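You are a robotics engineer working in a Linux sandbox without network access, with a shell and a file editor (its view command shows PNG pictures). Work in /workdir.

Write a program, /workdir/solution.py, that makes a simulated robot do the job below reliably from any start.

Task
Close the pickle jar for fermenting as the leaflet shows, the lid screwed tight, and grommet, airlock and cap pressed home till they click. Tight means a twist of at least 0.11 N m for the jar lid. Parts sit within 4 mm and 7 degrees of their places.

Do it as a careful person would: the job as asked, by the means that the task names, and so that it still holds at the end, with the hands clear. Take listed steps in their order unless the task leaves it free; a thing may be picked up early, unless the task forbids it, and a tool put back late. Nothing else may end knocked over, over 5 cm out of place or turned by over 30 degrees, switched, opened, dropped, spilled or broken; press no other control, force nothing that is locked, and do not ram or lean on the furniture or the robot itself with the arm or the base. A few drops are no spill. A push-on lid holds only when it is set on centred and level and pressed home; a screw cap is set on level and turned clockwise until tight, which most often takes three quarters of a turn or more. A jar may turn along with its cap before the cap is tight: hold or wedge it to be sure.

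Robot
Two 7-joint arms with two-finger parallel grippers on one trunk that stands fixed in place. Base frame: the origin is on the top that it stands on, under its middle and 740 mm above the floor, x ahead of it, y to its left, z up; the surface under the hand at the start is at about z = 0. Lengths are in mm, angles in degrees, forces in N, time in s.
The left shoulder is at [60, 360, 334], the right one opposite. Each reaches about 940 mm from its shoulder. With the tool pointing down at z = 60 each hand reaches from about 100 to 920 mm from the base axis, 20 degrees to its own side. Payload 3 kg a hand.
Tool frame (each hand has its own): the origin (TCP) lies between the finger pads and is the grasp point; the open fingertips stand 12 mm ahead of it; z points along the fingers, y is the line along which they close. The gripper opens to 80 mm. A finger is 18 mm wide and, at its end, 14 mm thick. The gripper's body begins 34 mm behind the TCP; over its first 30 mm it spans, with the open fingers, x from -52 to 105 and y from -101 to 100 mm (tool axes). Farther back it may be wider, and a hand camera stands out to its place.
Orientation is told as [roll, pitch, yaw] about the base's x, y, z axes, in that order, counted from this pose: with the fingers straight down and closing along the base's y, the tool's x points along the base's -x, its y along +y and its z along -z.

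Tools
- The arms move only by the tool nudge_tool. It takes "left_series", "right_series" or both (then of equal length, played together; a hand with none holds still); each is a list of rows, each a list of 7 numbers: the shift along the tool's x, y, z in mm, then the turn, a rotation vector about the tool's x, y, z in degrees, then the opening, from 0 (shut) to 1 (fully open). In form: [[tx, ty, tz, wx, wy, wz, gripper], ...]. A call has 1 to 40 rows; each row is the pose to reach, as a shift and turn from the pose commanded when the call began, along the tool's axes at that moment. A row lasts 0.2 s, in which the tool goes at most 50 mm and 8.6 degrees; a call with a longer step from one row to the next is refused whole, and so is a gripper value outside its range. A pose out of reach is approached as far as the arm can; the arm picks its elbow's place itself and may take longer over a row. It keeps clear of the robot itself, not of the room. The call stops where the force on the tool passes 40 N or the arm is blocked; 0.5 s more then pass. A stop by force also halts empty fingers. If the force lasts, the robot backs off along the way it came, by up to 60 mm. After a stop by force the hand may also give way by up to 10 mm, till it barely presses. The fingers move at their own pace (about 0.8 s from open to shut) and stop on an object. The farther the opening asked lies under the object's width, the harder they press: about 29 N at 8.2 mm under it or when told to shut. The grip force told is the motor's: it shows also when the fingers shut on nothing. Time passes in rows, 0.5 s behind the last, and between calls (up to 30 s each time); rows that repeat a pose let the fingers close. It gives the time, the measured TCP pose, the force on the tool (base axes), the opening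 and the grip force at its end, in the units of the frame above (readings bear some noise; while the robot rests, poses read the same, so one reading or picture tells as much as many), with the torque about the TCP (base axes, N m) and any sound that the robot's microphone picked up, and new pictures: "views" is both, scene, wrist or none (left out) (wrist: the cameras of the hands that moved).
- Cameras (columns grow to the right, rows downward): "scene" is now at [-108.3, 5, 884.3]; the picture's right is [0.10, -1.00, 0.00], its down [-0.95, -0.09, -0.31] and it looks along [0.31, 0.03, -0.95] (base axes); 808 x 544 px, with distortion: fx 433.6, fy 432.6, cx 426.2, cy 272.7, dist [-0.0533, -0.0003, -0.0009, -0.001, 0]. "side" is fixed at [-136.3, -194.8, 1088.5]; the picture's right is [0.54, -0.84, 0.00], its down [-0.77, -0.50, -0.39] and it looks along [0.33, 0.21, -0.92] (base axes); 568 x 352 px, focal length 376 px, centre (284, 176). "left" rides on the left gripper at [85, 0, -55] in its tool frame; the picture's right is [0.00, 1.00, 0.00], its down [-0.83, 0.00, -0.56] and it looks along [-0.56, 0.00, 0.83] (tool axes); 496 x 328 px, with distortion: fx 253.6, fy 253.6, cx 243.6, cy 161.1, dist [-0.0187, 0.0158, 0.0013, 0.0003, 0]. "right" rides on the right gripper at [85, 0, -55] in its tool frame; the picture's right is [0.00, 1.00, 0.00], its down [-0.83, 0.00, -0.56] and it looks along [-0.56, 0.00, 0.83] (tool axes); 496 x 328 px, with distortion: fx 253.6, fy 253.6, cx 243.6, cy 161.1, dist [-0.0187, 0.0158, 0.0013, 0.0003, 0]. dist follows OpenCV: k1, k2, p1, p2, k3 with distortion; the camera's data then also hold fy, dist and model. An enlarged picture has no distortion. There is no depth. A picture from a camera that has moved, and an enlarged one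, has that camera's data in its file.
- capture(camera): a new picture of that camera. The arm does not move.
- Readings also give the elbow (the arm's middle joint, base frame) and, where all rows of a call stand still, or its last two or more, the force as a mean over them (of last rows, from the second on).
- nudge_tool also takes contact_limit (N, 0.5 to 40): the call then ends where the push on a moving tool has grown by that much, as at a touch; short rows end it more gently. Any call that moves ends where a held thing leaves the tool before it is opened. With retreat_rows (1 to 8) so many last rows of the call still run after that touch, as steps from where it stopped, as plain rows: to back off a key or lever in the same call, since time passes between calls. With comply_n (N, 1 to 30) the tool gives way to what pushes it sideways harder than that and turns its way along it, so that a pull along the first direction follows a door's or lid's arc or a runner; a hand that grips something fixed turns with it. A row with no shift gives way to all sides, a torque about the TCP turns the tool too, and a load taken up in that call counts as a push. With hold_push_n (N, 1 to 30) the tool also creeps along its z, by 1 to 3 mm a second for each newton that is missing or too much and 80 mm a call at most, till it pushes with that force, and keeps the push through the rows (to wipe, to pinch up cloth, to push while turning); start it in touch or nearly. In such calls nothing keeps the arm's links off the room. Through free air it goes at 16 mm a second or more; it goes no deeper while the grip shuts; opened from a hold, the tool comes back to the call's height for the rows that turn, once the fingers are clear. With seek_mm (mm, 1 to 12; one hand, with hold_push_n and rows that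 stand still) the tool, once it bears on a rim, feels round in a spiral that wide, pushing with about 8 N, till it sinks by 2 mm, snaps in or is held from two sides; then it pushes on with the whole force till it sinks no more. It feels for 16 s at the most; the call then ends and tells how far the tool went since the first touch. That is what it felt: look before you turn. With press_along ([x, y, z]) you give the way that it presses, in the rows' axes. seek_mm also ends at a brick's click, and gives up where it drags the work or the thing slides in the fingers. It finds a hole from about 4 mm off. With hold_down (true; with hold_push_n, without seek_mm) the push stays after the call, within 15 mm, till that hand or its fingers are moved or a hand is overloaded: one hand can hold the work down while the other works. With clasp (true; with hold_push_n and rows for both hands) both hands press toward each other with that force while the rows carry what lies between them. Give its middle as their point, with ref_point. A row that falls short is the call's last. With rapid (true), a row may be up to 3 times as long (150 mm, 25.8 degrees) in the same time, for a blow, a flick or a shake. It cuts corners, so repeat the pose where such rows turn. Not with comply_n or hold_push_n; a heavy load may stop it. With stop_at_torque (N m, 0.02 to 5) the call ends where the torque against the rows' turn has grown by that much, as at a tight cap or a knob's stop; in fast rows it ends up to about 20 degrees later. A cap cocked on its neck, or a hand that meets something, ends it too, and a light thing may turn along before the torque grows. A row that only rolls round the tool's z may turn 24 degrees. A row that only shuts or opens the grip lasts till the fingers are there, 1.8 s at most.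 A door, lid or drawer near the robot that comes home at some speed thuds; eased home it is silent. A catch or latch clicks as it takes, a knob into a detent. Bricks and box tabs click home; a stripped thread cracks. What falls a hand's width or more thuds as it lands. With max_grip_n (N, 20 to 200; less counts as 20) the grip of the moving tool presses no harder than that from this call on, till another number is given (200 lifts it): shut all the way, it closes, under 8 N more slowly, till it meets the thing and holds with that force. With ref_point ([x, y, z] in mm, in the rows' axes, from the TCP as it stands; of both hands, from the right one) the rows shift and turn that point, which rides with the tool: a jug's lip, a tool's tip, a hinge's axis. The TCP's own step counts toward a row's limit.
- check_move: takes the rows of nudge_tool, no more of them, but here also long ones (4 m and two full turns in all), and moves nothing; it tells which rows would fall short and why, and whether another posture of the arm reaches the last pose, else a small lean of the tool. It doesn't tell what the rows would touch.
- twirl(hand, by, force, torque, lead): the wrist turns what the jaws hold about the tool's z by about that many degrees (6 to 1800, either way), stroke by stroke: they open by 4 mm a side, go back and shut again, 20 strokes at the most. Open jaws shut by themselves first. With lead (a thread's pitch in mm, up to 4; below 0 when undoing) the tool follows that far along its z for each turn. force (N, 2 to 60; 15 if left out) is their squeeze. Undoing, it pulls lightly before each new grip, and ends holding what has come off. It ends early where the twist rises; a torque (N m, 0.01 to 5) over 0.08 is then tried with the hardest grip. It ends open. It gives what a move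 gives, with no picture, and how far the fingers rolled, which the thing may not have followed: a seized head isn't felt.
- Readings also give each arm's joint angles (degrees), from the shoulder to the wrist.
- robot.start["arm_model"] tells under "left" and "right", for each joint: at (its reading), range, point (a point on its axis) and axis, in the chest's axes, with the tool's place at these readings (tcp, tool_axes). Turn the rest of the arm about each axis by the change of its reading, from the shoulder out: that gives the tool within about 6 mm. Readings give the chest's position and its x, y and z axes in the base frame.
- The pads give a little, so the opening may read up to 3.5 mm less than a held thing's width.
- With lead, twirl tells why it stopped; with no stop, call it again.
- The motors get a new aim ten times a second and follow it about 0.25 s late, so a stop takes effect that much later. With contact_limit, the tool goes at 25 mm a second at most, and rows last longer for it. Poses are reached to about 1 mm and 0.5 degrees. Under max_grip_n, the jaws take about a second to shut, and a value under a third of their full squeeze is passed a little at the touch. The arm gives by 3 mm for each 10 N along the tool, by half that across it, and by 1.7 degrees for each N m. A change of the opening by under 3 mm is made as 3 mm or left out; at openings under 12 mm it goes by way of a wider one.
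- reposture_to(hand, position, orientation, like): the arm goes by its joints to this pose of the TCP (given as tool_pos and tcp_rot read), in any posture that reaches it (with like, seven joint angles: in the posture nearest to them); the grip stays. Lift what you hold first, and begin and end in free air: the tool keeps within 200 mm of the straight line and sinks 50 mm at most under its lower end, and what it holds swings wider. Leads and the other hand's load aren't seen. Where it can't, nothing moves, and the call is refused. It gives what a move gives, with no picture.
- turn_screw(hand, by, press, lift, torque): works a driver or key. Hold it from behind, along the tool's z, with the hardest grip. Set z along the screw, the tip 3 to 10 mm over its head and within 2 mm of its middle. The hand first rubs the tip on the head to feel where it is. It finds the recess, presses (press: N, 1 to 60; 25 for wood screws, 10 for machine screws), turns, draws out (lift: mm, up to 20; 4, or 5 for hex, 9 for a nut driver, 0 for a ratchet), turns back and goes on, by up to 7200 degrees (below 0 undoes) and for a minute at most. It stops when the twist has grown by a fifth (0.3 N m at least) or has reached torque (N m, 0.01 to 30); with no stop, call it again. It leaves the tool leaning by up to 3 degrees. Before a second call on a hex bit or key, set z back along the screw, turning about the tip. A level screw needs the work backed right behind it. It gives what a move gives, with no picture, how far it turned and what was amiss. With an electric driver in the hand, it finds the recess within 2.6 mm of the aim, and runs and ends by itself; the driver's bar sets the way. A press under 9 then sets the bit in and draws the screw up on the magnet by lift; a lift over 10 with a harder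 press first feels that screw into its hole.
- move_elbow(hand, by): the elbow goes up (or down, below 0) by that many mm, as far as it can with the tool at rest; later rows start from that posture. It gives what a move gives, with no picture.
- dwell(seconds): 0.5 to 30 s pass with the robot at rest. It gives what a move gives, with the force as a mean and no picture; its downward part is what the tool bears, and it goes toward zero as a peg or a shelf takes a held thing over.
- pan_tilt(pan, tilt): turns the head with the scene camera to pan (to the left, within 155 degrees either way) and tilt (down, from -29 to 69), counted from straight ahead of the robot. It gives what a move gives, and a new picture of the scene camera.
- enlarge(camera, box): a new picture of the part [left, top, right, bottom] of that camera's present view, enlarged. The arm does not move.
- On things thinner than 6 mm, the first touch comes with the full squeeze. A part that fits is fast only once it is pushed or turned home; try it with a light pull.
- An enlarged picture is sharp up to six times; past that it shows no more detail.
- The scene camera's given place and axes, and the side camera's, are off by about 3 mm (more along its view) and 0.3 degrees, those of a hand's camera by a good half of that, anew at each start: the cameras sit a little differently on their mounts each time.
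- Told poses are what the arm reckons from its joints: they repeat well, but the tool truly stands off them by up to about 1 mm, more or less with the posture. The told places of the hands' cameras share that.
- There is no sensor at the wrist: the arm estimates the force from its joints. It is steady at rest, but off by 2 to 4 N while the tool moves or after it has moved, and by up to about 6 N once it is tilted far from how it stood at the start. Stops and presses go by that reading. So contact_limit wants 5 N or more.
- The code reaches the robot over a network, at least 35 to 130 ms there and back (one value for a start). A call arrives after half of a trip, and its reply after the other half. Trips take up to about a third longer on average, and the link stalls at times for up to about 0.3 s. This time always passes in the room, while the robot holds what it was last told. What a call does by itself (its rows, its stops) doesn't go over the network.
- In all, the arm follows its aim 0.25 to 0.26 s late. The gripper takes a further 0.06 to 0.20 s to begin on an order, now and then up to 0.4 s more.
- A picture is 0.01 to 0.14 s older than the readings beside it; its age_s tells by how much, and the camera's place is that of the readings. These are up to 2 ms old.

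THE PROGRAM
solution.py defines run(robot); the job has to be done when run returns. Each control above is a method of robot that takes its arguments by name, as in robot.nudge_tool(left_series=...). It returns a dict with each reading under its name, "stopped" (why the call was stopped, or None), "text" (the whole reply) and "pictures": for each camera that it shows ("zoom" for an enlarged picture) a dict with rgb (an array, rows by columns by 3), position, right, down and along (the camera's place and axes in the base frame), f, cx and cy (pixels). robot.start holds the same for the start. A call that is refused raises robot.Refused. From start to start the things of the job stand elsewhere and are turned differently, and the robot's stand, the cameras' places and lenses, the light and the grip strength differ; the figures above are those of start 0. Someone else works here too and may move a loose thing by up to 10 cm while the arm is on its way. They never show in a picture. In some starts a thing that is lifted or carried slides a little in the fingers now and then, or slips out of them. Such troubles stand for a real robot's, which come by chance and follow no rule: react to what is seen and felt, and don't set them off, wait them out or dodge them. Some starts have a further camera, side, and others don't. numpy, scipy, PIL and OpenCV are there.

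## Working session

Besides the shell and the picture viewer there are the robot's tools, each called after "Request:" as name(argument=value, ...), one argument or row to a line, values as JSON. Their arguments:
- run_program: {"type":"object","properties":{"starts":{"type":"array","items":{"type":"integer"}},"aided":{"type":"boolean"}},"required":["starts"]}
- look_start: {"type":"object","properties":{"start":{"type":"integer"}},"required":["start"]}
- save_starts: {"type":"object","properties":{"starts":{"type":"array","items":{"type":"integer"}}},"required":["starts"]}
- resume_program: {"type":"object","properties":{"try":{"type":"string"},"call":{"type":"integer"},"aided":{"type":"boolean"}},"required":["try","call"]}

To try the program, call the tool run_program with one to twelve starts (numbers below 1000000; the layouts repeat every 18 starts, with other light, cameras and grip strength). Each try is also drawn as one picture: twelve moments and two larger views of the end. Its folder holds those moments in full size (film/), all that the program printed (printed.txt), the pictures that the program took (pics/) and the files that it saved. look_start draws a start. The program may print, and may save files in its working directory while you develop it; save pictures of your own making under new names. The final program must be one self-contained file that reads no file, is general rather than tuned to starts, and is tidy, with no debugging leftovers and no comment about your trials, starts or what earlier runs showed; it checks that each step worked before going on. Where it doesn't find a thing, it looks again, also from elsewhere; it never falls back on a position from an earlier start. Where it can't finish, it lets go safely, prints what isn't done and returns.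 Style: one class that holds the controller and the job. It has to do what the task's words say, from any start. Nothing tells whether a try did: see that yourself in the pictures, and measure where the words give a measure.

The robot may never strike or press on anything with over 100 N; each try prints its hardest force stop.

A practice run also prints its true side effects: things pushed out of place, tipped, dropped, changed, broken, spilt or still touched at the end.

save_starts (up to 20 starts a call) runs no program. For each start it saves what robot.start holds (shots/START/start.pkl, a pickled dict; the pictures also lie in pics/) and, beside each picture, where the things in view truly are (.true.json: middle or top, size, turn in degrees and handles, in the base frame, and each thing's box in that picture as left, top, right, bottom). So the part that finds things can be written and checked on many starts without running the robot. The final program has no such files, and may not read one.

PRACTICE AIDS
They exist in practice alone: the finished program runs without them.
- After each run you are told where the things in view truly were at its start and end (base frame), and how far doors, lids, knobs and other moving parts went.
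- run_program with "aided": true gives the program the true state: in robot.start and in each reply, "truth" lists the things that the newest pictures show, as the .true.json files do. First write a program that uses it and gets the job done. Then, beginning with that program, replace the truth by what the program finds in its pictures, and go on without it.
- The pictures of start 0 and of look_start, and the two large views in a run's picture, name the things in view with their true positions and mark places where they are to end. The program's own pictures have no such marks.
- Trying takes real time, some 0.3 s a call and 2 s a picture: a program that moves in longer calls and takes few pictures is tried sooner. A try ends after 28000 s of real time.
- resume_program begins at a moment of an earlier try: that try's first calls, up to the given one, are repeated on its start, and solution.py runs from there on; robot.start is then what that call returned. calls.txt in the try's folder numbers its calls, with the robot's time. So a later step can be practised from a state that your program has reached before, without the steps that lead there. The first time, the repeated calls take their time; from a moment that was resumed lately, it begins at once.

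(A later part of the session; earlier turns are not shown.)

View /workdir/runs/009_start17/film.png

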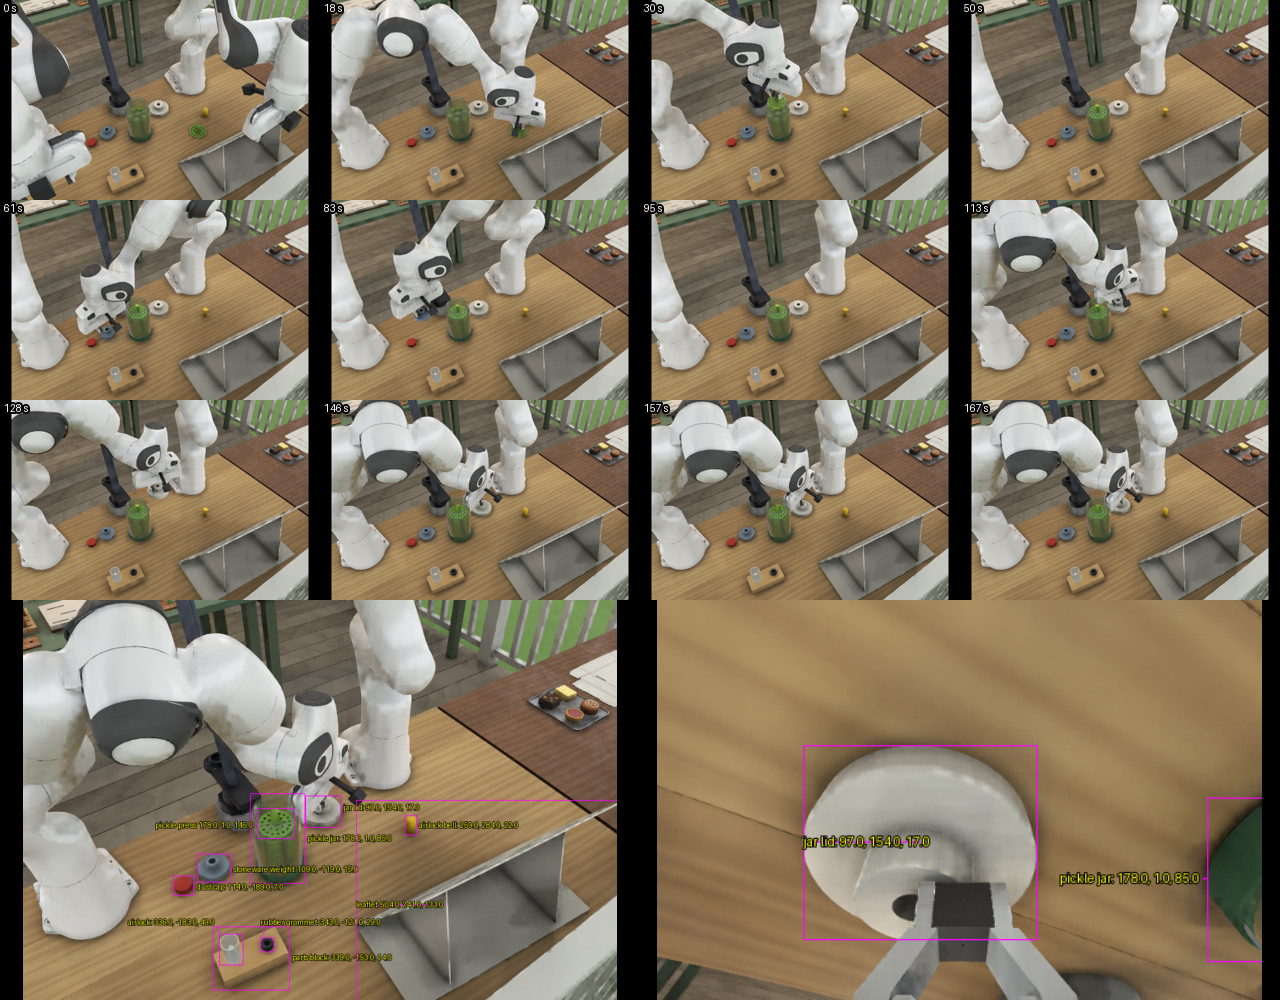

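```bash
cd /workdir && ls && cat src/a_head.py src/b_init.py
```

```text
base.py
bound.pkl
devlog.py
e.py
e_physics.py
kin.py
mk.sh
pics
runs
sheet.py
shots
solution.py
src
start0
t2.py
t3.py
t4.py
t5.py
t_plan.py
v
x.py
"""Closes a pickle jar for fermenting: press, weight, lid, grommet, airlock, bell and cap."""
import cv2
import numpy as np
from scipy.ndimage import map_coordinates
from scipy.spatial.transform import Rotation

HANDS = ("left", "right")
UP = np.array([0.0, 0.0, 1.0])
TOOL_DOWN = np.diag([-1.0, 1.0, -1.0])
MIRROR = {"right": np.array([1.0, 1.0, 1.0]), "left": np.array([1.0, -1.0, 1.0])}

# The right arm's links (offset, length, twist); the left arm is its mirror image.
LINKS = [(0, 0, 0), (0, 0, -90), (0, 316, 90), (82.5, 0, 90), (-82.5, 384, -90), (0, 0, 90), (88, 0, 90)]
JOINT_SIGN = np.array([1, 1, 1, -1, 1, -1, 1])
JOINT_ZERO = np.array([0, 0, 0, 0, 0, 180, 0])
WRIST_TO_TCP = 207.0

# The arm's bulk as capsules: frame (0 base, 1 to 7 links, 8 tool), two ends, radius.
ARM_BULK = [
    (0, (0, 0, -303), (0, 0, -223), 72), (0, (-85, 0, -278), (0, 0, -263), 65),
    (0, (-120, -60, -323), (20, -40, -323), 35), (0, (-120, 60, -323), (20, 40, -323), 35),
    (1, (0, 0, -190), (0, 0, -130), 58), (1, (0, 0, -130), (0, -65, -10), 56), (1, (0, -75, 0), (0, 0, 0), 58),
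    (2, (0, 0, 0), (0, 0, 75), 58), (2, (0, -10, 65), (0, -130, 0), 56), (2, (0, -130, 0), (0, -190, 0), 57),
    (3, (0, 0, -120), (0, 0, -70), 57), (3, (0, 0, -70), (82, 55, 0), 54), (3, (82, 0, 0), (82, 60, 0), 54),
    (4, (0, 0, 0), (0, 0, 60), 54), (4, (0, 0, 55), (-82, 70, 0), 54), (4, (-82, 70, 0), (-82, 120, 0), 57),
    (5, (0, 0, -260), (0, 0, -215), 57), (5, (0, 20, -210), (0, 75, -140), 38),
    (5, (0, 75, -140), (0, 95, -30), 34), (5, (0, 20, 0), (0, 82, 0), 50),
    (6, (0, 0, -10), (0, 0, 15), 48), (6, (0, 0, 10), (88, 0, 0), 46), (6, (88, 40, 0), (88, -25, 0), 47),
    (7, (0, 0, 55), (0, 0, 85), 45),
    (8, (0, -75, -85), (0, 75, -85), 30), (8, (0, -80, -58), (0, 80, -58), 24),
    (8, (30, 0, -100), (90, 0, -68), 13), (8, (102, -8, -68), (102, 8, -68), 7), (8, (95, -8, -55), (95, 8, -55), 7),
    (8, (82, -8, -63), (82, 8, -63), 7), (8, (-45, -9, -49), (-45, 9, -49), 7), (8, (-31, -7, -45), (-31, 7, -45), 10),
    (8, (-33, -4, -63), (-33, 4, -63), 13),
]
FOOT_KEEP_OUT = (105.0, 190.0)
KEEP_OUT = (10, 14, 22, 20, 20, 20, 20, 20, 20)
MAST_BULK = [((0, 0, 0), (0, 0, 40), 48), ((30, 0, 95), (-90, 0, 95), 30), ((0, 0, 100), (-160, 0, 880), 22),
             ((-160, 0, 890), (-115, 0, 890), 70)]
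PARKED = (-12.0, 0.0, 62.0, 0.0, 130.0, 0.0)
PARK_HEADINGS = (20.0, 50.0, 80.0, 110.0)
FULL_OPENING = 80.0
AMPLE = 25.0
LIFT = 26.0
TRAVEL_HEIGHT = 400.0
REAR_LIMIT = -190.0


class Trouble(Exception):
    """A step that did not work; the message says why."""


class PickleJarRobot:
    """The controller of both arms and the job."""

    def __init__(self, robot):
        self.robot = robot
        self.reading = robot.start
        model = robot.start["arm_model"]["right"]
        self.shoulder = np.add(robot.start["chest position"], model["point"][0])
        self.joint_range = np.array(model["range"])
        rows = [(frame, self.beads(start, end, radius)) for frame, start, end, radius in ARM_BULK]
        self.balls = np.vstack([balls for _, balls in rows])
        self.ball_frame = np.concatenate([[frame] * len(balls) for frame, balls in rows])
        self.mast = np.vstack([self.beads(*capsule) for capsule in MAST_BULK])
        self.parked = dict.fromkeys(HANDS)
        self.opening = dict.fromkeys(HANDS, FULL_OPENING)
        self.way_back = {hand: [] for hand in HANDS}
        self.sounds = []
        self.things = {}
        self.leaflet = None

    @staticmethod
    def other(hand):
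        return HANDS[1 - HANDS.index(hand)]
```

```bash
cd /workdir && cat src/c_kin.py src/d_move.py
```

```text
    # ------------------------------------------------------------------ arm model

    @staticmethod
    def rotation(roll, pitch, yaw):
        """The tool's axes for an orientation as the robot tells it."""
        return Rotation.from_euler("xyz", [roll, pitch, yaw], degrees=True).as_matrix() @ TOOL_DOWN

    @staticmethod
    def beads(start, end, radius):
        """A capsule as a row of balls, each x, y, z, radius."""
        count = 2 + int(np.linalg.norm(np.subtract(end, start)) / (0.8 * radius))
        return np.c_[np.linspace(start, end, count), np.full(count, radius)]

    def frames(self, joints):
        """The frames of the right arm's base, links and tool for each row of joint angles."""
        angles = np.radians(np.atleast_2d(joints) * JOINT_SIGN + JOINT_ZERO)
        frames = np.tile(np.eye(4), (len(angles), 9, 1, 1))
        frames[:, 0, :3, 3] = self.shoulder
        for i, (offset, length, twist) in enumerate(LINKS):
            c, s = np.cos(angles[:, i]), np.sin(angles[:, i])
            ct, st = np.cos(np.radians(twist)), np.sin(np.radians(twist))
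            link = frames[:, i + 1].copy()
            link[:, :3, 0] = np.c_[c, s * ct, s * st]
            link[:, :3, 1] = np.c_[-s, c * ct, c * st]
            link[:, :3, 2:] = [[0, offset], [-st, -length * st], [ct, length * ct]]
            frames[:, i + 1] = frames[:, i] @ link
        frames[:, 8] = frames[:, 7] @ [[-1, 0, 0, 0], [0, -1, 0, 0], [0, 0, 1, WRIST_TO_TCP], [0, 0, 0, 1]]
        return frames

    def tool_pose(self, hand, joints):
        """The tool's place and axes at these joint angles."""
        tool, flip = self.frames(joints)[0, 8], MIRROR[hand]
        return tool[:3, 3] * flip, tool[:3, :3] * np.outer(flip, flip)

    def follow(self, hand, joints, places, axes, rounds):
        """Brings each posture to its pose by least joint motion, as the robot does, and tells which arrive."""
        flip = MIRROR[hand]
        joints, places, axes = np.array(joints, float), places * flip, axes * np.outer(flip, flip)
        for _ in range(rounds):
            frames = self.frames(joints)
            tool = frames[:, 8]
            hinges = frames[:, 1:8, :3, 2] * JOINT_SIGN[:, None]
            levers = (tool[:, None, :3, 3] - frames[:, 1:8, :3, 3]) / 1000
            jacobian = np.concatenate([np.cross(hinges, levers), hinges], axis=2)
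            turn = Rotation.from_matrix(axes @ tool[:, :3, :3].transpose(0, 2, 1)).as_rotvec()
            error = np.c_[(places - tool[:, :3, 3]) / 1000, turn]
            gram = jacobian.transpose(0, 2, 1) @ jacobian + 1e-5 * np.eye(6)
            step = (jacobian @ np.linalg.solve(gram, error[..., None]))[..., 0]
            joints += np.degrees(step / np.maximum(1, np.abs(step).max(axis=1, keepdims=True) / 0.35))
        return joints, np.linalg.norm(error, axis=1) < 0.004

    def bulk(self, hand, joints):
        """The centres of the balls that stand for the arm, for each row of joint angles."""
        frames = self.frames(joints)[:, self.ball_frame]
        return (np.einsum("nbij,bj->nbi", frames[..., :3, :3], self.balls[:, :3]) + frames[..., :3, 3]) * MIRROR[hand]

    @staticmethod
    def gap(centres, radii, others, other_radii):
        """The least gap between two sets of balls, for each posture."""
        squares = (centres ** 2).sum(-1)[..., None] + (others ** 2).sum(-1)[..., None, :]
        squares = squares - 2 * centres @ np.swapaxes(others, -1, -2)
        return (np.sqrt(np.maximum(squares, 0)) - radii[:, None] - other_radii).min(axis=(1, 2))

    def room_gap(self, centres, radii, ignore=()):
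        """The least gap between balls and the things on the table, for each posture."""
        gaps = np.full(centres.shape[:2], 1000.0)
        for name, (place, axis) in self.things.items():
            if name in ignore:
                continue
            offset = centres - place
            radius, height = self.extent(name)
            along = offset @ axis
            across = np.linalg.norm(offset - along[..., None] * axis, axis=-1) - radius
            beyond = np.abs(along - height / 2) - height / 2
            gaps = np.minimum(gaps, np.hypot(np.maximum(across, 0), np.maximum(beyond, 0)))
        if self.leaflet is not None:
            x, y, heading = self.leaflet
            local = np.abs((centres - [x, y, 0]) @ Rotation.from_euler("z", heading, degrees=True).as_matrix()
                           - [0, 0, LEAFLET[2] / 2])
            local[..., 1] += 0.2 * np.clip(centres[..., 2], 0, LEAFLET[2])
            gaps = np.minimum(gaps, np.linalg.norm(np.maximum(local - np.divide(LEAFLET, 2), 0), axis=-1))
        return (gaps - radii).min(axis=1)

    def fixed_gap(self, centres, radii, ignore):
        """The least gap between balls and all that stands still: the arms' feet, the mast and the things."""
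        feet = np.hypot(centres[..., 0] - self.shoulder[0], np.abs(centres[..., 1]) + self.shoulder[1])
        feet = np.hypot(np.maximum(feet - FOOT_KEEP_OUT[0], 0), np.maximum(centres[..., 2] - FOOT_KEEP_OUT[1], 0))
        return np.min([(feet - radii).min(axis=1) * 2, self.gap(centres, radii, self.mast[:, :3], self.mast[:, 3]),
                       self.room_gap(centres, radii, ignore)], axis=0)

    def clearance(self, hand, joints, other_joints, ignore=()):
        """How much room each posture leaves: to the joints' ends, the robot itself and the things about."""
        centres, radii, frame = self.bulk(hand, joints), self.balls[:, 3], self.ball_frame
        other = self.bulk(self.other(hand), other_joints)[0]
        moving, far, near = frame >= 3, frame >= 6, frame <= 2
        padded = radii + np.take(KEEP_OUT, frame)
        margin = np.minimum(joints - self.joint_range[:, 0], self.joint_range[:, 1] - joints).min(axis=1)
        return np.min([
            4 * margin - 8,
            self.gap(centres[:, moving], radii[moving], other, padded),
            self.gap(centres[:, far], radii[far], centres[:, near], padded[near]),
            self.gap(centres[:, frame == 8], radii[frame == 8], centres[:, frame == 5], radii[frame == 5]) + 15,
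            self.fixed_gap(centres[:, moving], radii[moving], ignore),
            2 * (centres[:, moving, 2] - radii[moving]).min(axis=1) - 6,
            (centres[:, moving, 0] - radii[moving]).min(axis=1) - REAR_LIMIT + 20,
        ], axis=0)

    def hand_gap(self, places, axes, opening, ignore):
        """The room that the hand alone, with its fingers so far open, has at each pose."""
        fingers = [[x, side * (opening / 2 + 7 + flare), z, 7]
                   for side in (-1, 1) for x in (-3, 3) for z, flare in ((6, 0), (-8, 1), (-22, 8))]
        balls = np.r_[self.balls[self.ball_frame == 8], fingers]
        centres = places[:, None] + np.einsum("nij,bj->nbi", axes, balls[:, :3])
        above_table = (centres[..., 2] - balls[:, 3])[:, :-len(fingers)].min(axis=1)
        return np.minimum(self.fixed_gap(centres, balls[:, 3], ignore), 2 * above_table - 6)

    def postures(self, hand, places, axes):
        """Several postures for each pose, with the elbow in different places, and the pose that each reaches."""
        swivels = np.arange(-90, 91, 30)
        index = np.repeat(np.arange(len(places)), len(swivels))
        reach = places[index] * MIRROR[hand] - self.shoulder
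        bearing = np.degrees(np.arctan2(reach[:, 1], reach[:, 0]))
        yaw = np.degrees(np.arctan2(-axes[index, 0, 1], axes[index, 1, 1])) * MIRROR[hand][1]
        joints = np.tile([0.0, 25, 0, 125, 0, 30, 0], (len(index), 1))
        joints[:, 2] = np.tile(swivels, len(places))
        joints[:, 0], joints[:, 4], joints[:, 6] = bearing - joints[:, 2], -joints[:, 2] / 2, bearing - yaw
        joints, reached = self.follow(hand, joints, places[index], axes[index], 25)
        middle = self.joint_range.mean(axis=1)
        joints = (joints - middle + 180) % 360 - 180 + middle
        reached &= ((joints > self.joint_range[:, 0]) & (joints < self.joint_range[:, 1])).all(axis=1)
        return joints[reached], index[reached]

    def plan(self, hands, options, opening=0.0, ignore=(), wrist_spare=0.0):
        """Ranks ways of reaching one of the options (place, axes, cost, way out) from travel height.

        Each plan names the hand, its posture at the top of the approach and how the other arm is parked.
        """
        places, axes, costs, ways_out = (np.array(column) for column in zip(*options))
        spare = self.hand_gap(places, axes, opening, ignore)
        usable = np.argsort(costs - np.minimum(spare, AMPLE))[:min(150, (spare > 0).sum())]
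        plans = []
        for hand in hands if len(usable) else ():
            joints, index = self.postures(hand, places[usable], axes[usable])
            wrist = np.abs(joints[:, 6] - self.joint_range[6].mean())
            joints, index, wrist = (a[wrist < 160 - wrist_spare] for a in (joints, usable[index], wrist))
            for heading in PARK_HEADINGS if len(index) else ():
                effort = costs[index] + 0.03 * np.abs(joints[:, 4]) + 0.01 * wrist
                effort = effort + (0 if self.parked[self.other(hand)] == heading else 3)
                room = np.minimum(self.clearance(hand, joints, np.array([-heading, *PARKED]), ignore), spare[index])
                best = np.argsort(effort - np.minimum(room, AMPLE) + 100 * (room <= 0))[:min(14, (room > 0).sum())]
                if len(best):
                    plans += self.trace(hand, heading, joints[best], places[index[best]], axes[index[best]],
                                        ways_out[index[best]], room[best], effort[best], ignore)
        return sorted(plans, key=lambda plan: -plan["score"])

    def trace(self, hand, heading, joints, places, axes, ways_out, room, effort, ignore):
        """Follows each posture from its pose back up to travel height, straight or slanting."""
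        slants = np.array([[0, 0, 0], [110, 0, 0], [0, 110, 0], [0, -110, 0], [-80, 0, 0]])
        pick = np.repeat(np.arange(len(joints)), len(slants))
        slants = np.tile(slants, (len(joints), 1))
        joints, places, axes, room = joints[pick], places[pick], axes[pick], room[pick]
        lifts, hovers = places + LIFT * UP, places + ways_out[pick]
        tops = hovers + slants
        tops[:, 2] = np.maximum(hovers[:, 2], TRAVEL_HEIGHT)
        parked = np.array([-heading, *PARKED])
        for stops in np.r_[np.linspace(lifts, hovers, 3), np.linspace(hovers, tops, 9)[1:]]:
            joints, reached = self.follow(hand, joints, stops, axes, 3)
            room = np.where(reached, np.minimum(room, self.clearance(hand, joints, parked, ignore)), -1)
        scores = np.minimum(room, AMPLE) - effort[pick] - 0.02 * np.linalg.norm(slants, axis=1)
        return [dict(hand=hand, park=heading, joints=joints[i], top=tops[i], hover=hovers[i], place=places[i],
                     axes=axes[i], room=room[i], score=scores[i]) for i in np.flatnonzero(room > 0)]

    # ------------------------------------------------------------------ motion

    def call(self, control, **arguments):
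        """Runs one of the robot's controls and keeps its readings and what was heard."""
        reply = getattr(self.robot, control)(**arguments)
        if "time" in reply and "left_tool_pos" in reply:
            self.reading = reply
        self.sounds += [line for line in reply["text"].splitlines() if line.startswith("heard")]
        return reply

    def pose(self, hand):
        return np.array(self.reading[hand + "_tool_pos"]), self.rotation(*self.reading[hand + "_tcp_rot"])

    def joints(self, hand):
        return np.array(self.reading[hand + "_joint angles"])

    def row(self, hand, place, axes):
        """The shift and turn, along the tool's axes, that lead from the present pose to this one."""
        here, present = self.pose(hand)
        return np.r_[present.T @ (place - here), Rotation.from_matrix(present.T @ axes).as_rotvec(degrees=True)]

    def play(self, hand, rows, **options):
        """Plays rows of shift and turn at the present opening and gives the reason for a stop, if any."""
        series = [[*map(float, row), self.opening[hand] / FULL_OPENING] for row in rows]
        return self.call("nudge_tool", **{hand + "_series": series}, **options)["stopped"]

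    def glide(self, hand, place, axes, pace=30.0, **options):
        """Goes in a straight line, easing in and out, and gives the reason for a stop, if any."""
        row = self.row(hand, place, axes)
        count = int(min(36, np.ceil(max(np.linalg.norm(row[:3]) / pace, np.linalg.norm(row[3:]) / 7, 1))))
        shares = np.linspace(0, 1, count + 1)[1:] if count < 4 else np.r_[np.arange(0.5, count) / count, 1]
        return self.play(hand, np.outer(shares, row), **options)

    def move(self, hand, place, axes, pace=30.0, within=3.0):
        """Goes to a pose through free air and makes sure that the tool is there."""
        for _ in range(3):
            stopped = self.glide(hand, place, axes, pace)
            miss = self.row(hand, place, axes)
            if stopped or np.linalg.norm(miss[:3]) > 8:
                raise Trouble(f"the {hand} hand did not get where it should: {stopped or 'out of reach'}")
            if np.linalg.norm(miss[:3]) < within and np.linalg.norm(miss[3:]) < max(within / 2, 0.3):
                break

    def grip(self, hand, opening, force=200):
        """Sets the fingers, waits for them and gives the width that they end at."""
        self.opening[hand] = float(np.clip(opening, 0, FULL_OPENING))
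        self.play(hand, np.zeros((1 if opening else 3, 6)), max_grip_n=force)
        return self.reading[hand + "_width"]

    def reposture(self, hand, joints):
        """Swings the arm, high above the table, into this posture."""
        place, axes = self.tool_pose(hand, joints)
        angles = Rotation.from_matrix(axes @ TOOL_DOWN).as_euler("xyz", degrees=True)
        try:
            stopped = self.call("reposture_to", hand=hand, position=place.tolist(), orientation=angles.tolist(),
                                like=np.asarray(joints, float).tolist())["stopped"]
        except self.robot.Refused:
            return False
        if stopped:
            raise Trouble(f"the {hand} arm was stopped on its way: {stopped}")
        return np.linalg.norm(self.pose(hand)[0] - place) < 10

    def rise(self, hand):
        """Takes the hand back up to travel height by the way that it came."""
        while self.way_back[hand]:
            place, axes = self.way_back[hand][-1]
            if place[2] > self.pose(hand)[0][2] - 2:
                self.move(hand, place, axes, pace=40, within=8)
            self.way_back[hand].pop()
        place, axes = self.pose(hand)
        if place[2] < TRAVEL_HEIGHT - 15:
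            self.move(hand, np.r_[place[:2], TRAVEL_HEIGHT], axes, within=8)

    def park(self, hand, heading):
        """Folds an arm up out of the other's way, facing that many degrees outward."""
        if self.parked[hand] != heading:
            self.rise(hand)
            self.parked[hand] = heading if self.reposture(hand, np.array([-heading, *PARKED])) else None
        return self.parked[hand] == heading

    def approach(self, plans):
        """Brings a hand to the top of the first plan whose way down the robot finds clear, and gives that plan."""
        refused = []
        for plan in plans:
            hand = plan["hand"]
            if any(plan["park"] == bad["park"] and np.abs(plan["joints"] - bad["joints"]).max() < 8 for bad in refused):
                continue
            self.rise(hand)
            if self.park(self.other(hand), plan["park"]):
                self.parked[hand] = None
                if self.reposture(hand, plan["joints"]) and self.reachable(hand, self.waypoints(plan), plan["axes"]):
                    self.way_back[hand] = [(plan["top"], plan["axes"])]
                    return plan
            refused.append(plan)
            if len(refused) == 8:
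                break
        return None

    @staticmethod
    def waypoints(plan):
        return [plan["hover"], plan["place"] + LIFT * UP, plan["place"]]

    def reachable(self, hand, places, axes):
        """Whether the robot can take the hand through these places."""
        rows = [[*map(float, self.row(hand, place, axes)), self.opening[hand] / FULL_OPENING] for place in places]
        return "fall short" not in self.call("check_move", **{hand + "_series": rows})["text"]

    def descend(self, hand, place, axes, **options):
        """Moves to a lower pose and notes it for the way back."""
        self.move(hand, place, axes, **options)
        self.way_back[hand].append((np.array(place), axes))
```

```bash
cd /workdir && cat mk.sh devlog.py x.py e_physics.py e.py t_plan.py; sed -n 1,200p kin.py
```

```text
python3 - <<'F'
k=open('kin.py').read(); pr=k[k.index('def project'):k.index('# capsules')]
e=open('e.py').read()
open('solution.py','w').write(''.join(open(f).read() for f in ['src/a_head.py','src/b_init.py','src/c_kin.py','src/d_move.py','devlog.py'])+pr+open('x.py').read()+e)
F

import pickle, time
class Logged(PickleJarRobot):
    verbose=True
    def call(self, control, **a):
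        r=PickleJarRobot.call(self,control,**a)
        h=a.get('hand') or ('left' if 'left_series' in a else 'right')
        ex=[x[:200] for x in r['text'].split('\n') if not x.startswith(('left_','right_','time','chest','head','stops so','every row')) and 'joints allow' not in x]
        if control in('enlarge','capture'): return r
        if control=='check_move':
            if ex: print('   check',ex)
            return r
        o={k:v for k,v in a.items() if k not in('left_series','right_series','hand','position','orientation','like')}
        print('%6.1f %s %s'%(r['time'],control[:5],h[0]),r[h+'_tool_pos'],r[h+'_tcp_rot'],'F',r[h+'_force'],'Mz',r[h+'_moment'][2],'w',r[h+'_width'],r[h+'_grip_force'],o or '',ex or '')
        return r
LEAFLET=(420.,193.,265.)
EXT={'jar':(50,170),'press':(35,40),'weight':(33,29),'bell':(11,43),'lid':(45,34),'grommet':(11,19),'airlock':(16,82),'cap':(19,13)}
class X(Logged):
    def extent(s,n): return EXT[n]
    def tell(s,tag):
        r=s.call('capture',camera='scene'); T={t['name'].split()[-1]:t for t in r['truth']}
        print('TRUTH',tag,{n:(t['centre'],t['foot_top_z'],t['yaw'],t['tilt']) for n,t in T.items() if n in(tag,'jar')}); return T
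    def shot(s,h,P,rad,tag):
        pic=s.call('capture',camera=h)['pictures'][h]
        uv,z=project(pic,np.array([P])); u,v=uv[0]; r=max(28,rad*pic['f']/z[0])
        r=s.call('enlarge',camera=h,box=[int(max(0,u-1.5*r)),int(max(0,v-r)),int(min(496,u+1.5*r)),int(min(328,v+r))])
        pickle.dump((r['pictures']['zoom'],{k:v for k,v in s.reading.items() if k!='pictures'},r.get('truth')),open(tag+'.pkl','wb'))
LEAFLET=(420.,193.,265.)
EXT={'jar':(50,170),'press':(35,40),'weight':(33,29),'bell':(11,43),'lid':(45,34),'grommet':(11,19),'airlock':(16,82),'cap':(19,13)}
class X(Logged):
    def extent(s,n): return EXT[n]
    def tell(s,tag):
        r=s.call('capture',camera='scene'); T={t['name'].split()[-1]:t for t in r['truth']}
        print('TRUTH',tag,{n:(t['centre'],t['foot_top_z'],t['yaw'],t['tilt']) for n,t in T.items() if n in(tag,'jar')}); return T
    def shot(s,h,P,rad,tag):
        pic=s.call('capture',camera=h)['pictures'][h]
        uv,z=project(pic,np.array([P])); u,v=uv[0]; r=max(28,rad*pic['f']/z[0])
        r=s.call('enlarge',camera=h,box=[int(max(0,u-1.5*r)),int(max(0,v-r)),int(min(496,u+1.5*r)),int(min(328,v+r))])
        pickle.dump((r['pictures']['zoom'],{k:v for k,v in s.reading.items() if k!='pictures'},r.get('truth')),open(tag+'.pkl','wb'))
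def run(robot):
    j=X(robot); T={t['name'].split()[-1]:t for t in robot.start['truth']}
    j.things={n:(np.array([*t['centre'][:2],t['foot_top_z'][0]]),UP) for n,t in T.items() if n in EXT}
    j.leaflet=(*T['leaflet']['centre'][:2],T['leaflet']['yaw']); J=j.things['jar'][0]
    for n,z,o,zj,rad in [('press',40,35,222,45),('weight',28,45,212,42),('lid',30,65,210,52),('grommet',42,42,230,20),('airlock',84,52,290,40),('bell',46,42,320,30),('cap',14,60,295,28)]:
        print('=====',n); t=j.tell(n).get(n,T[n]); p=np.array([*t['centre'][:2],z])
        pl=j.approach(j.plan(HANDS,[(p,j.rotation(0,0,y),0,70*UP) for y in range(-180,180,10)],o,(n,))); h,R=pl['hand'],pl['axes']
        j.grip(h,o); j.descend(h,pl['hover'],R); j.shot(h,t['centre'],rad,n+'_table')
        j.descend(h,p+LIFT*UP,R,within=.3); j.move(h,p,R,pace=10); j.grip(h,0,20 if n in('grommet','bell','cap') else 200); j.move(h,p+LIFT*UP,R,pace=8); del j.things[n]
        p=J+UP*zj; pl=j.approach(j.plan([h],[(p,j.rotation(0,0,y),0,80*UP) for y in range(-180,180,15)],0,('jar',),60 if n=='lid' else 0)); R=pl['axes']
        j.descend(h,pl['hover'],R); j.shot(h,j.pose(h)[0]-UP*(z-t['centre'][2]),rad,n+'_held'); j.shot(h,J+UP*{'press':150,'weight':160,'lid':160,'grommet':190,'airlock':195,'bell':255,'cap':260}[n],60 if zj<225 else 28,n+'_target')
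        j.descend(h,p,R,within=.3)
        j.glide(h,p-UP*70,R,pace=2,contact_limit=6); j.call('dwell',seconds=.5); j.shot(h,j.pose(h)[0]-UP*15,55,n+'_touch'); j.tell(n)
        if n=='lid':
            j.call('twirl',hand=h,by=720,force=30,torque=.3,lead=3); j.tell(n)
        elif n in('grommet','airlock','cap'):
            for k in range(7):
                j.play(h,[[0,0,1,0,0,0],[0,0,2,0,0,0],[0,0,2,0,0,0],[0,0,2,0,0,0]])
                if abs(j.reading[h+'_force'][2])>28: break
            j.tell(n)
        j.grip(h,j.reading[h+'_width']+12); j.move(h,j.pose(h)[0]+UP*50,j.pose(h)[1]); j.shot(h,j.pose(h)[0]-UP*65,55 if zj<225 else 35,n+'_after'); j.tell(n); j.rise(h)
def run(robot):
    if 'arm_model' not in robot.start: print('no arm model')
    j=X(robot); h='right'; j.opening[h]=0
    def roll(a,step,**o):
        n=int(np.ceil(abs(a)/step)); return j.play(h,[[0,0,0,0,0,a*(k+1)/n] for k in range(n)],**o)
    j.grip(h,52); roll(-60,20)
    for s in range(7):
        j.grip(h,0); st=roll(120,10,hold_push_n=8,stop_at_torque=.15); j.tell('lid')
        if st: break
        j.grip(h,52); roll(-120,24)
    j.call('dwell',seconds=1)
    for t in (.15,.25,.35):
        j.grip(h,52); roll(-30,24); j.grip(h,0); j.play(h,np.zeros((8,6)),hold_push_n=20); roll(30,2,hold_push_n=20,stop_at_torque=t); j.tell('lid')
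import pickle,json,glob,time,sys
src=open('src/a_head.py').read()+'''
LEAFLET=(420.,193.,265.)
EXT={'jar':(50,170),'press':(35,40),'weight':(33,29),'bell':(11,43),'lid':(45,34),'grommet':(11,19),'airlock':(16,82),'cap':(19,13)}
class J:
    def __init__(self,s):
        m=s['arm_model']['right']; self.shoulder=np.add(s['chest position'],m['point'][0]); self.joint_range=np.array(m['range'])
        b=[(f,self.beads(a,e,r)) for f,a,e,r in ARM_BULK]; self.balls=np.vstack([x for _,x in b]); self.ball_frame=np.concatenate([[f]*len(x) for f,x in b])
        self.mast=np.vstack([self.beads(*c) for c in MAST_BULK]); self.parked={'left':None,'right':None}
    def other(self,h): return 'left' if h=='right' else 'right'
    def extent(self,n): return EXT[n]
'''+open('src/c_kin.py').read()
exec(src)
def truth(i):
    T={}
    for f in glob.glob(f'shots/{i}/pics/*.true.json'):
        for t in json.load(open(f))['things']: T[t['name'].split()[-1]]=t
    return T
if __name__=='__main__':
  for i in range(18):
    s=pickle.load(open(f'shots/{i}/start.pkl','rb')); j=J(s); T=truth(i)
    if i==0:
        print(len(j.balls),j.tool_pose('right',[-80,*PARKED])[0],j.bulk('right',[-80,*PARKED])[0].min(0),j.bulk('right',[-80,*PARKED])[0].max(0))
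    j.things={n:(np.array([*t['centre'][:2],t['foot_top_z'][0]]),UP) for n,t in T.items() if n in EXT}
    j.leaflet=(*T['leaflet']['centre'][:2],T['leaflet']['yaw']) if 'leaflet' in T else ((158,-11,91) if i==8 else None)
    out=[];t0=time.time()
    for n,z,o,zj in [('press',38,35,165),('weight',27,45,160),('lid',30,65,185),('grommet',42,42,212),('airlock',80,52,260),('bell',46,42,283),('cap',14,60,275)]:
        p0=p=j.things[n][0]*[1,1,0]+UP*z
        for tl,offs in (([0],[0]),([-15,15],[0]),([-24,-32,30,45,55],[0,4,8])):
            O=[]
            for y in range(-180,180,10):
                for t in tl:
                    R=j.rotation(0,t,y); hz=R[:,2]*[1,1,0]; hz/=np.linalg.norm(hz)+1e-9
                    for of in offs: O.append((p-hz*of+UP*(4 if n=='cap' and t else 0),R,abs(t)*.1+of,35*(UP-R[:,2])))
            pl=j.plan(HANDS,O,o,ignore=(n,))
            if pl and pl[0]['room']>4: break
        del j.things[n]
        if not pl: out.append(n+':NONE'); continue
        b=pl[0]; p=j.things['jar'][0]+UP*zj
        p2=j.plan([b['hand']],[(p,j.rotation(0,0,y),0,UP*120) for y in range(-180,180,15)],0,ignore=('jar',))
        out.append('%s:%d,%d%s%d/%s'%(n,np.degrees(np.arcsin(pl[0]['axes'][2,0])).round(),np.linalg.norm((b['place']-p0)[:2]).round(),b['hand'][0],b['room'],int(p2[0]['room']) if p2 else 'NONE'))
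    print(i,' '.join(out),'%.1fs'%(time.time()-t0))
import numpy as np, cv2
from scipy.spatial.transform import Rotation as Rot
DH=[(0,333.,0),(0,0,-90),(0,316.,90),(82.5,0,90),(-82.5,384.,-90),(0,0,90),(88.,0,90)]
def std(h,j):
    j=np.asarray(j,float); m=1 if h=='right' else -1
    return np.radians(j*[m,1,m,-1,m,-1,m]+[0,0,0,0,0,180,0])
def frames(h,j,z0=1.0):
    q=std(h,j); T=np.eye(4); T[:3,3]=[60,-360 if h=='right' else 360,z0]; out=[T]
    for (a,d,al),t in zip(DH,q):
        ca,sa=np.cos(np.radians(al)),np.sin(np.radians(al)); c,s=np.cos(t),np.sin(t)
        T=T@np.array([[c,-s,0,a],[s*ca,c*ca,-sa,-d*sa],[s*sa,c*sa,ca,d*ca],[0,0,0,1]]); out.append(T)
    out.append(T@np.array([[-1,0,0,0],[0,-1,0,0],[0,0,1,207.],[0,0,0,1]]))
    return np.array(out)
def jac(h,j):
    F=frames(h,j); m=1 if h=='right' else -1
    z=F[1:8,:3,2]*np.array([m,1,m,-1,m,-1,m])[:,None]
    return F[-1],np.vstack([np.cross(z,F[-1,:3,3]-F[1:8,:3,3]).T/1000,z.T])
def track(h,j,p,R,n=40):
    j=np.array(j,float); T=frames(h,j)[-1]; p0=T[:3,3]; Ra=T[:3,:3]; w=Rot.from_matrix(Ra.T@R).as_rotvec()
    for k in range(1,n+1):
        pk=p0+(np.array(p)-p0)*k/n; Rk=Ra@Rot.from_rotvec(w*k/n).as_matrix()
        for _ in range(2):
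            T,J=jac(h,j); e=np.r_[(pk-T[:3,3])/1000,Rot.from_matrix(Rk@T[:3,:3].T).as_rotvec()]
            j+=np.degrees(np.linalg.pinv(J)@e)
    return j
def project(pic,P):
    P=np.asarray(P,float)-pic['position']; z=P@np.array(pic['along']); x=P@np.array(pic['right'])/z; y=P@np.array(pic['down'])/z
    if 'dist' in pic:
        k1,k2,p1,p2,k3=pic['dist']; r2=x*x+y*y; g=1+k1*r2+k2*r2*r2+k3*r2**3
        x,y=x*g+2*p1*x*y+p2*(r2+2*x*x),y*g+p1*(r2+2*y*y)+2*p2*x*y
    return np.stack([pic['f']*x+pic['cx'],pic.get('fy',pic['f'])*y+pic['cy']],-1),z
# capsules: frame, a, b, r
CAPS=[(0,(0,0,30),(0,0,110),72),(0,(-85,0,55),(0,0,70),65),(0,(-120,-60,10),(-120,60,10),35),(0,(-120,-60,10),(20,-40,10),35),(0,(-120,60,10),(20,40,10),35),
 (1,(0,0,-190),(0,0,-130),58),(1,(0,0,-130),(0,-65,-10),56),(1,(0,-75,0),(0,0,0),58),
 (2,(0,0,0),(0,0,75),58),(2,(0,-10,65),(0,-130,0),56),(2,(0,-130,0),(0,-190,0),57),
 (3,(0,0,-120),(0,0,-70),57),(3,(0,0,-70),(82,55,0),54),(3,(82,0,0),(82,60,0),54),
 (4,(0,0,0),(0,0,60),54),(4,(0,0,55),(-82,70,0),54),(4,(-82,70,0),(-82,120,0),57),
 (5,(0,0,-260),(0,0,-215),57),(5,(0,20,-210),(0,75,-140),38),(5,(0,75,-140),(0,95,-30),34),(5,(0,20,0),(0,82,0),50),
 (6,(0,0,-10),(0,0,15),48),(6,(0,0,10),(88,0,0),46),(6,(88,40,0),(88,-25,0),47),
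 (7,(0,0,55),(0,0,85),45),
 (8,(0,-75,-85),(0,75,-85),30),(8,(0,-80,-58),(0,80,-58),24),(8,(88,0,-58),(88,0,-62),24),(8,(30,0,-105),(88,0,-70),14)]
def caps(h,j):
    F=frames('right',j); m=np.array([1,1 if h=='right' else -1,1]); return [((F[k,:3,:3]@a+F[k,:3,3])*m,(F[k,:3,:3]@b+F[k,:3,3])*m,r) for k,a,b,r in CAPS]
def draw(im,pic,cs,col=(0,0,255)):
    for a,b,r in cs:
        uv,z=project({k:v for k,v in pic.items()},np.array([a,b]))
        if z.min()<150 or abs(uv).max()>1500: continue
        t=np.linspace(0,6.283,24)[:,None]; c=np.c_[np.cos(t),np.sin(t)]
        pts=np.vstack([uv[i]+c*r*pic['f']/z[i] for i in (0,1)])
        cv2.polylines(im,[cv2.convexHull(pts.astype(np.int32))],True,col,1)
```

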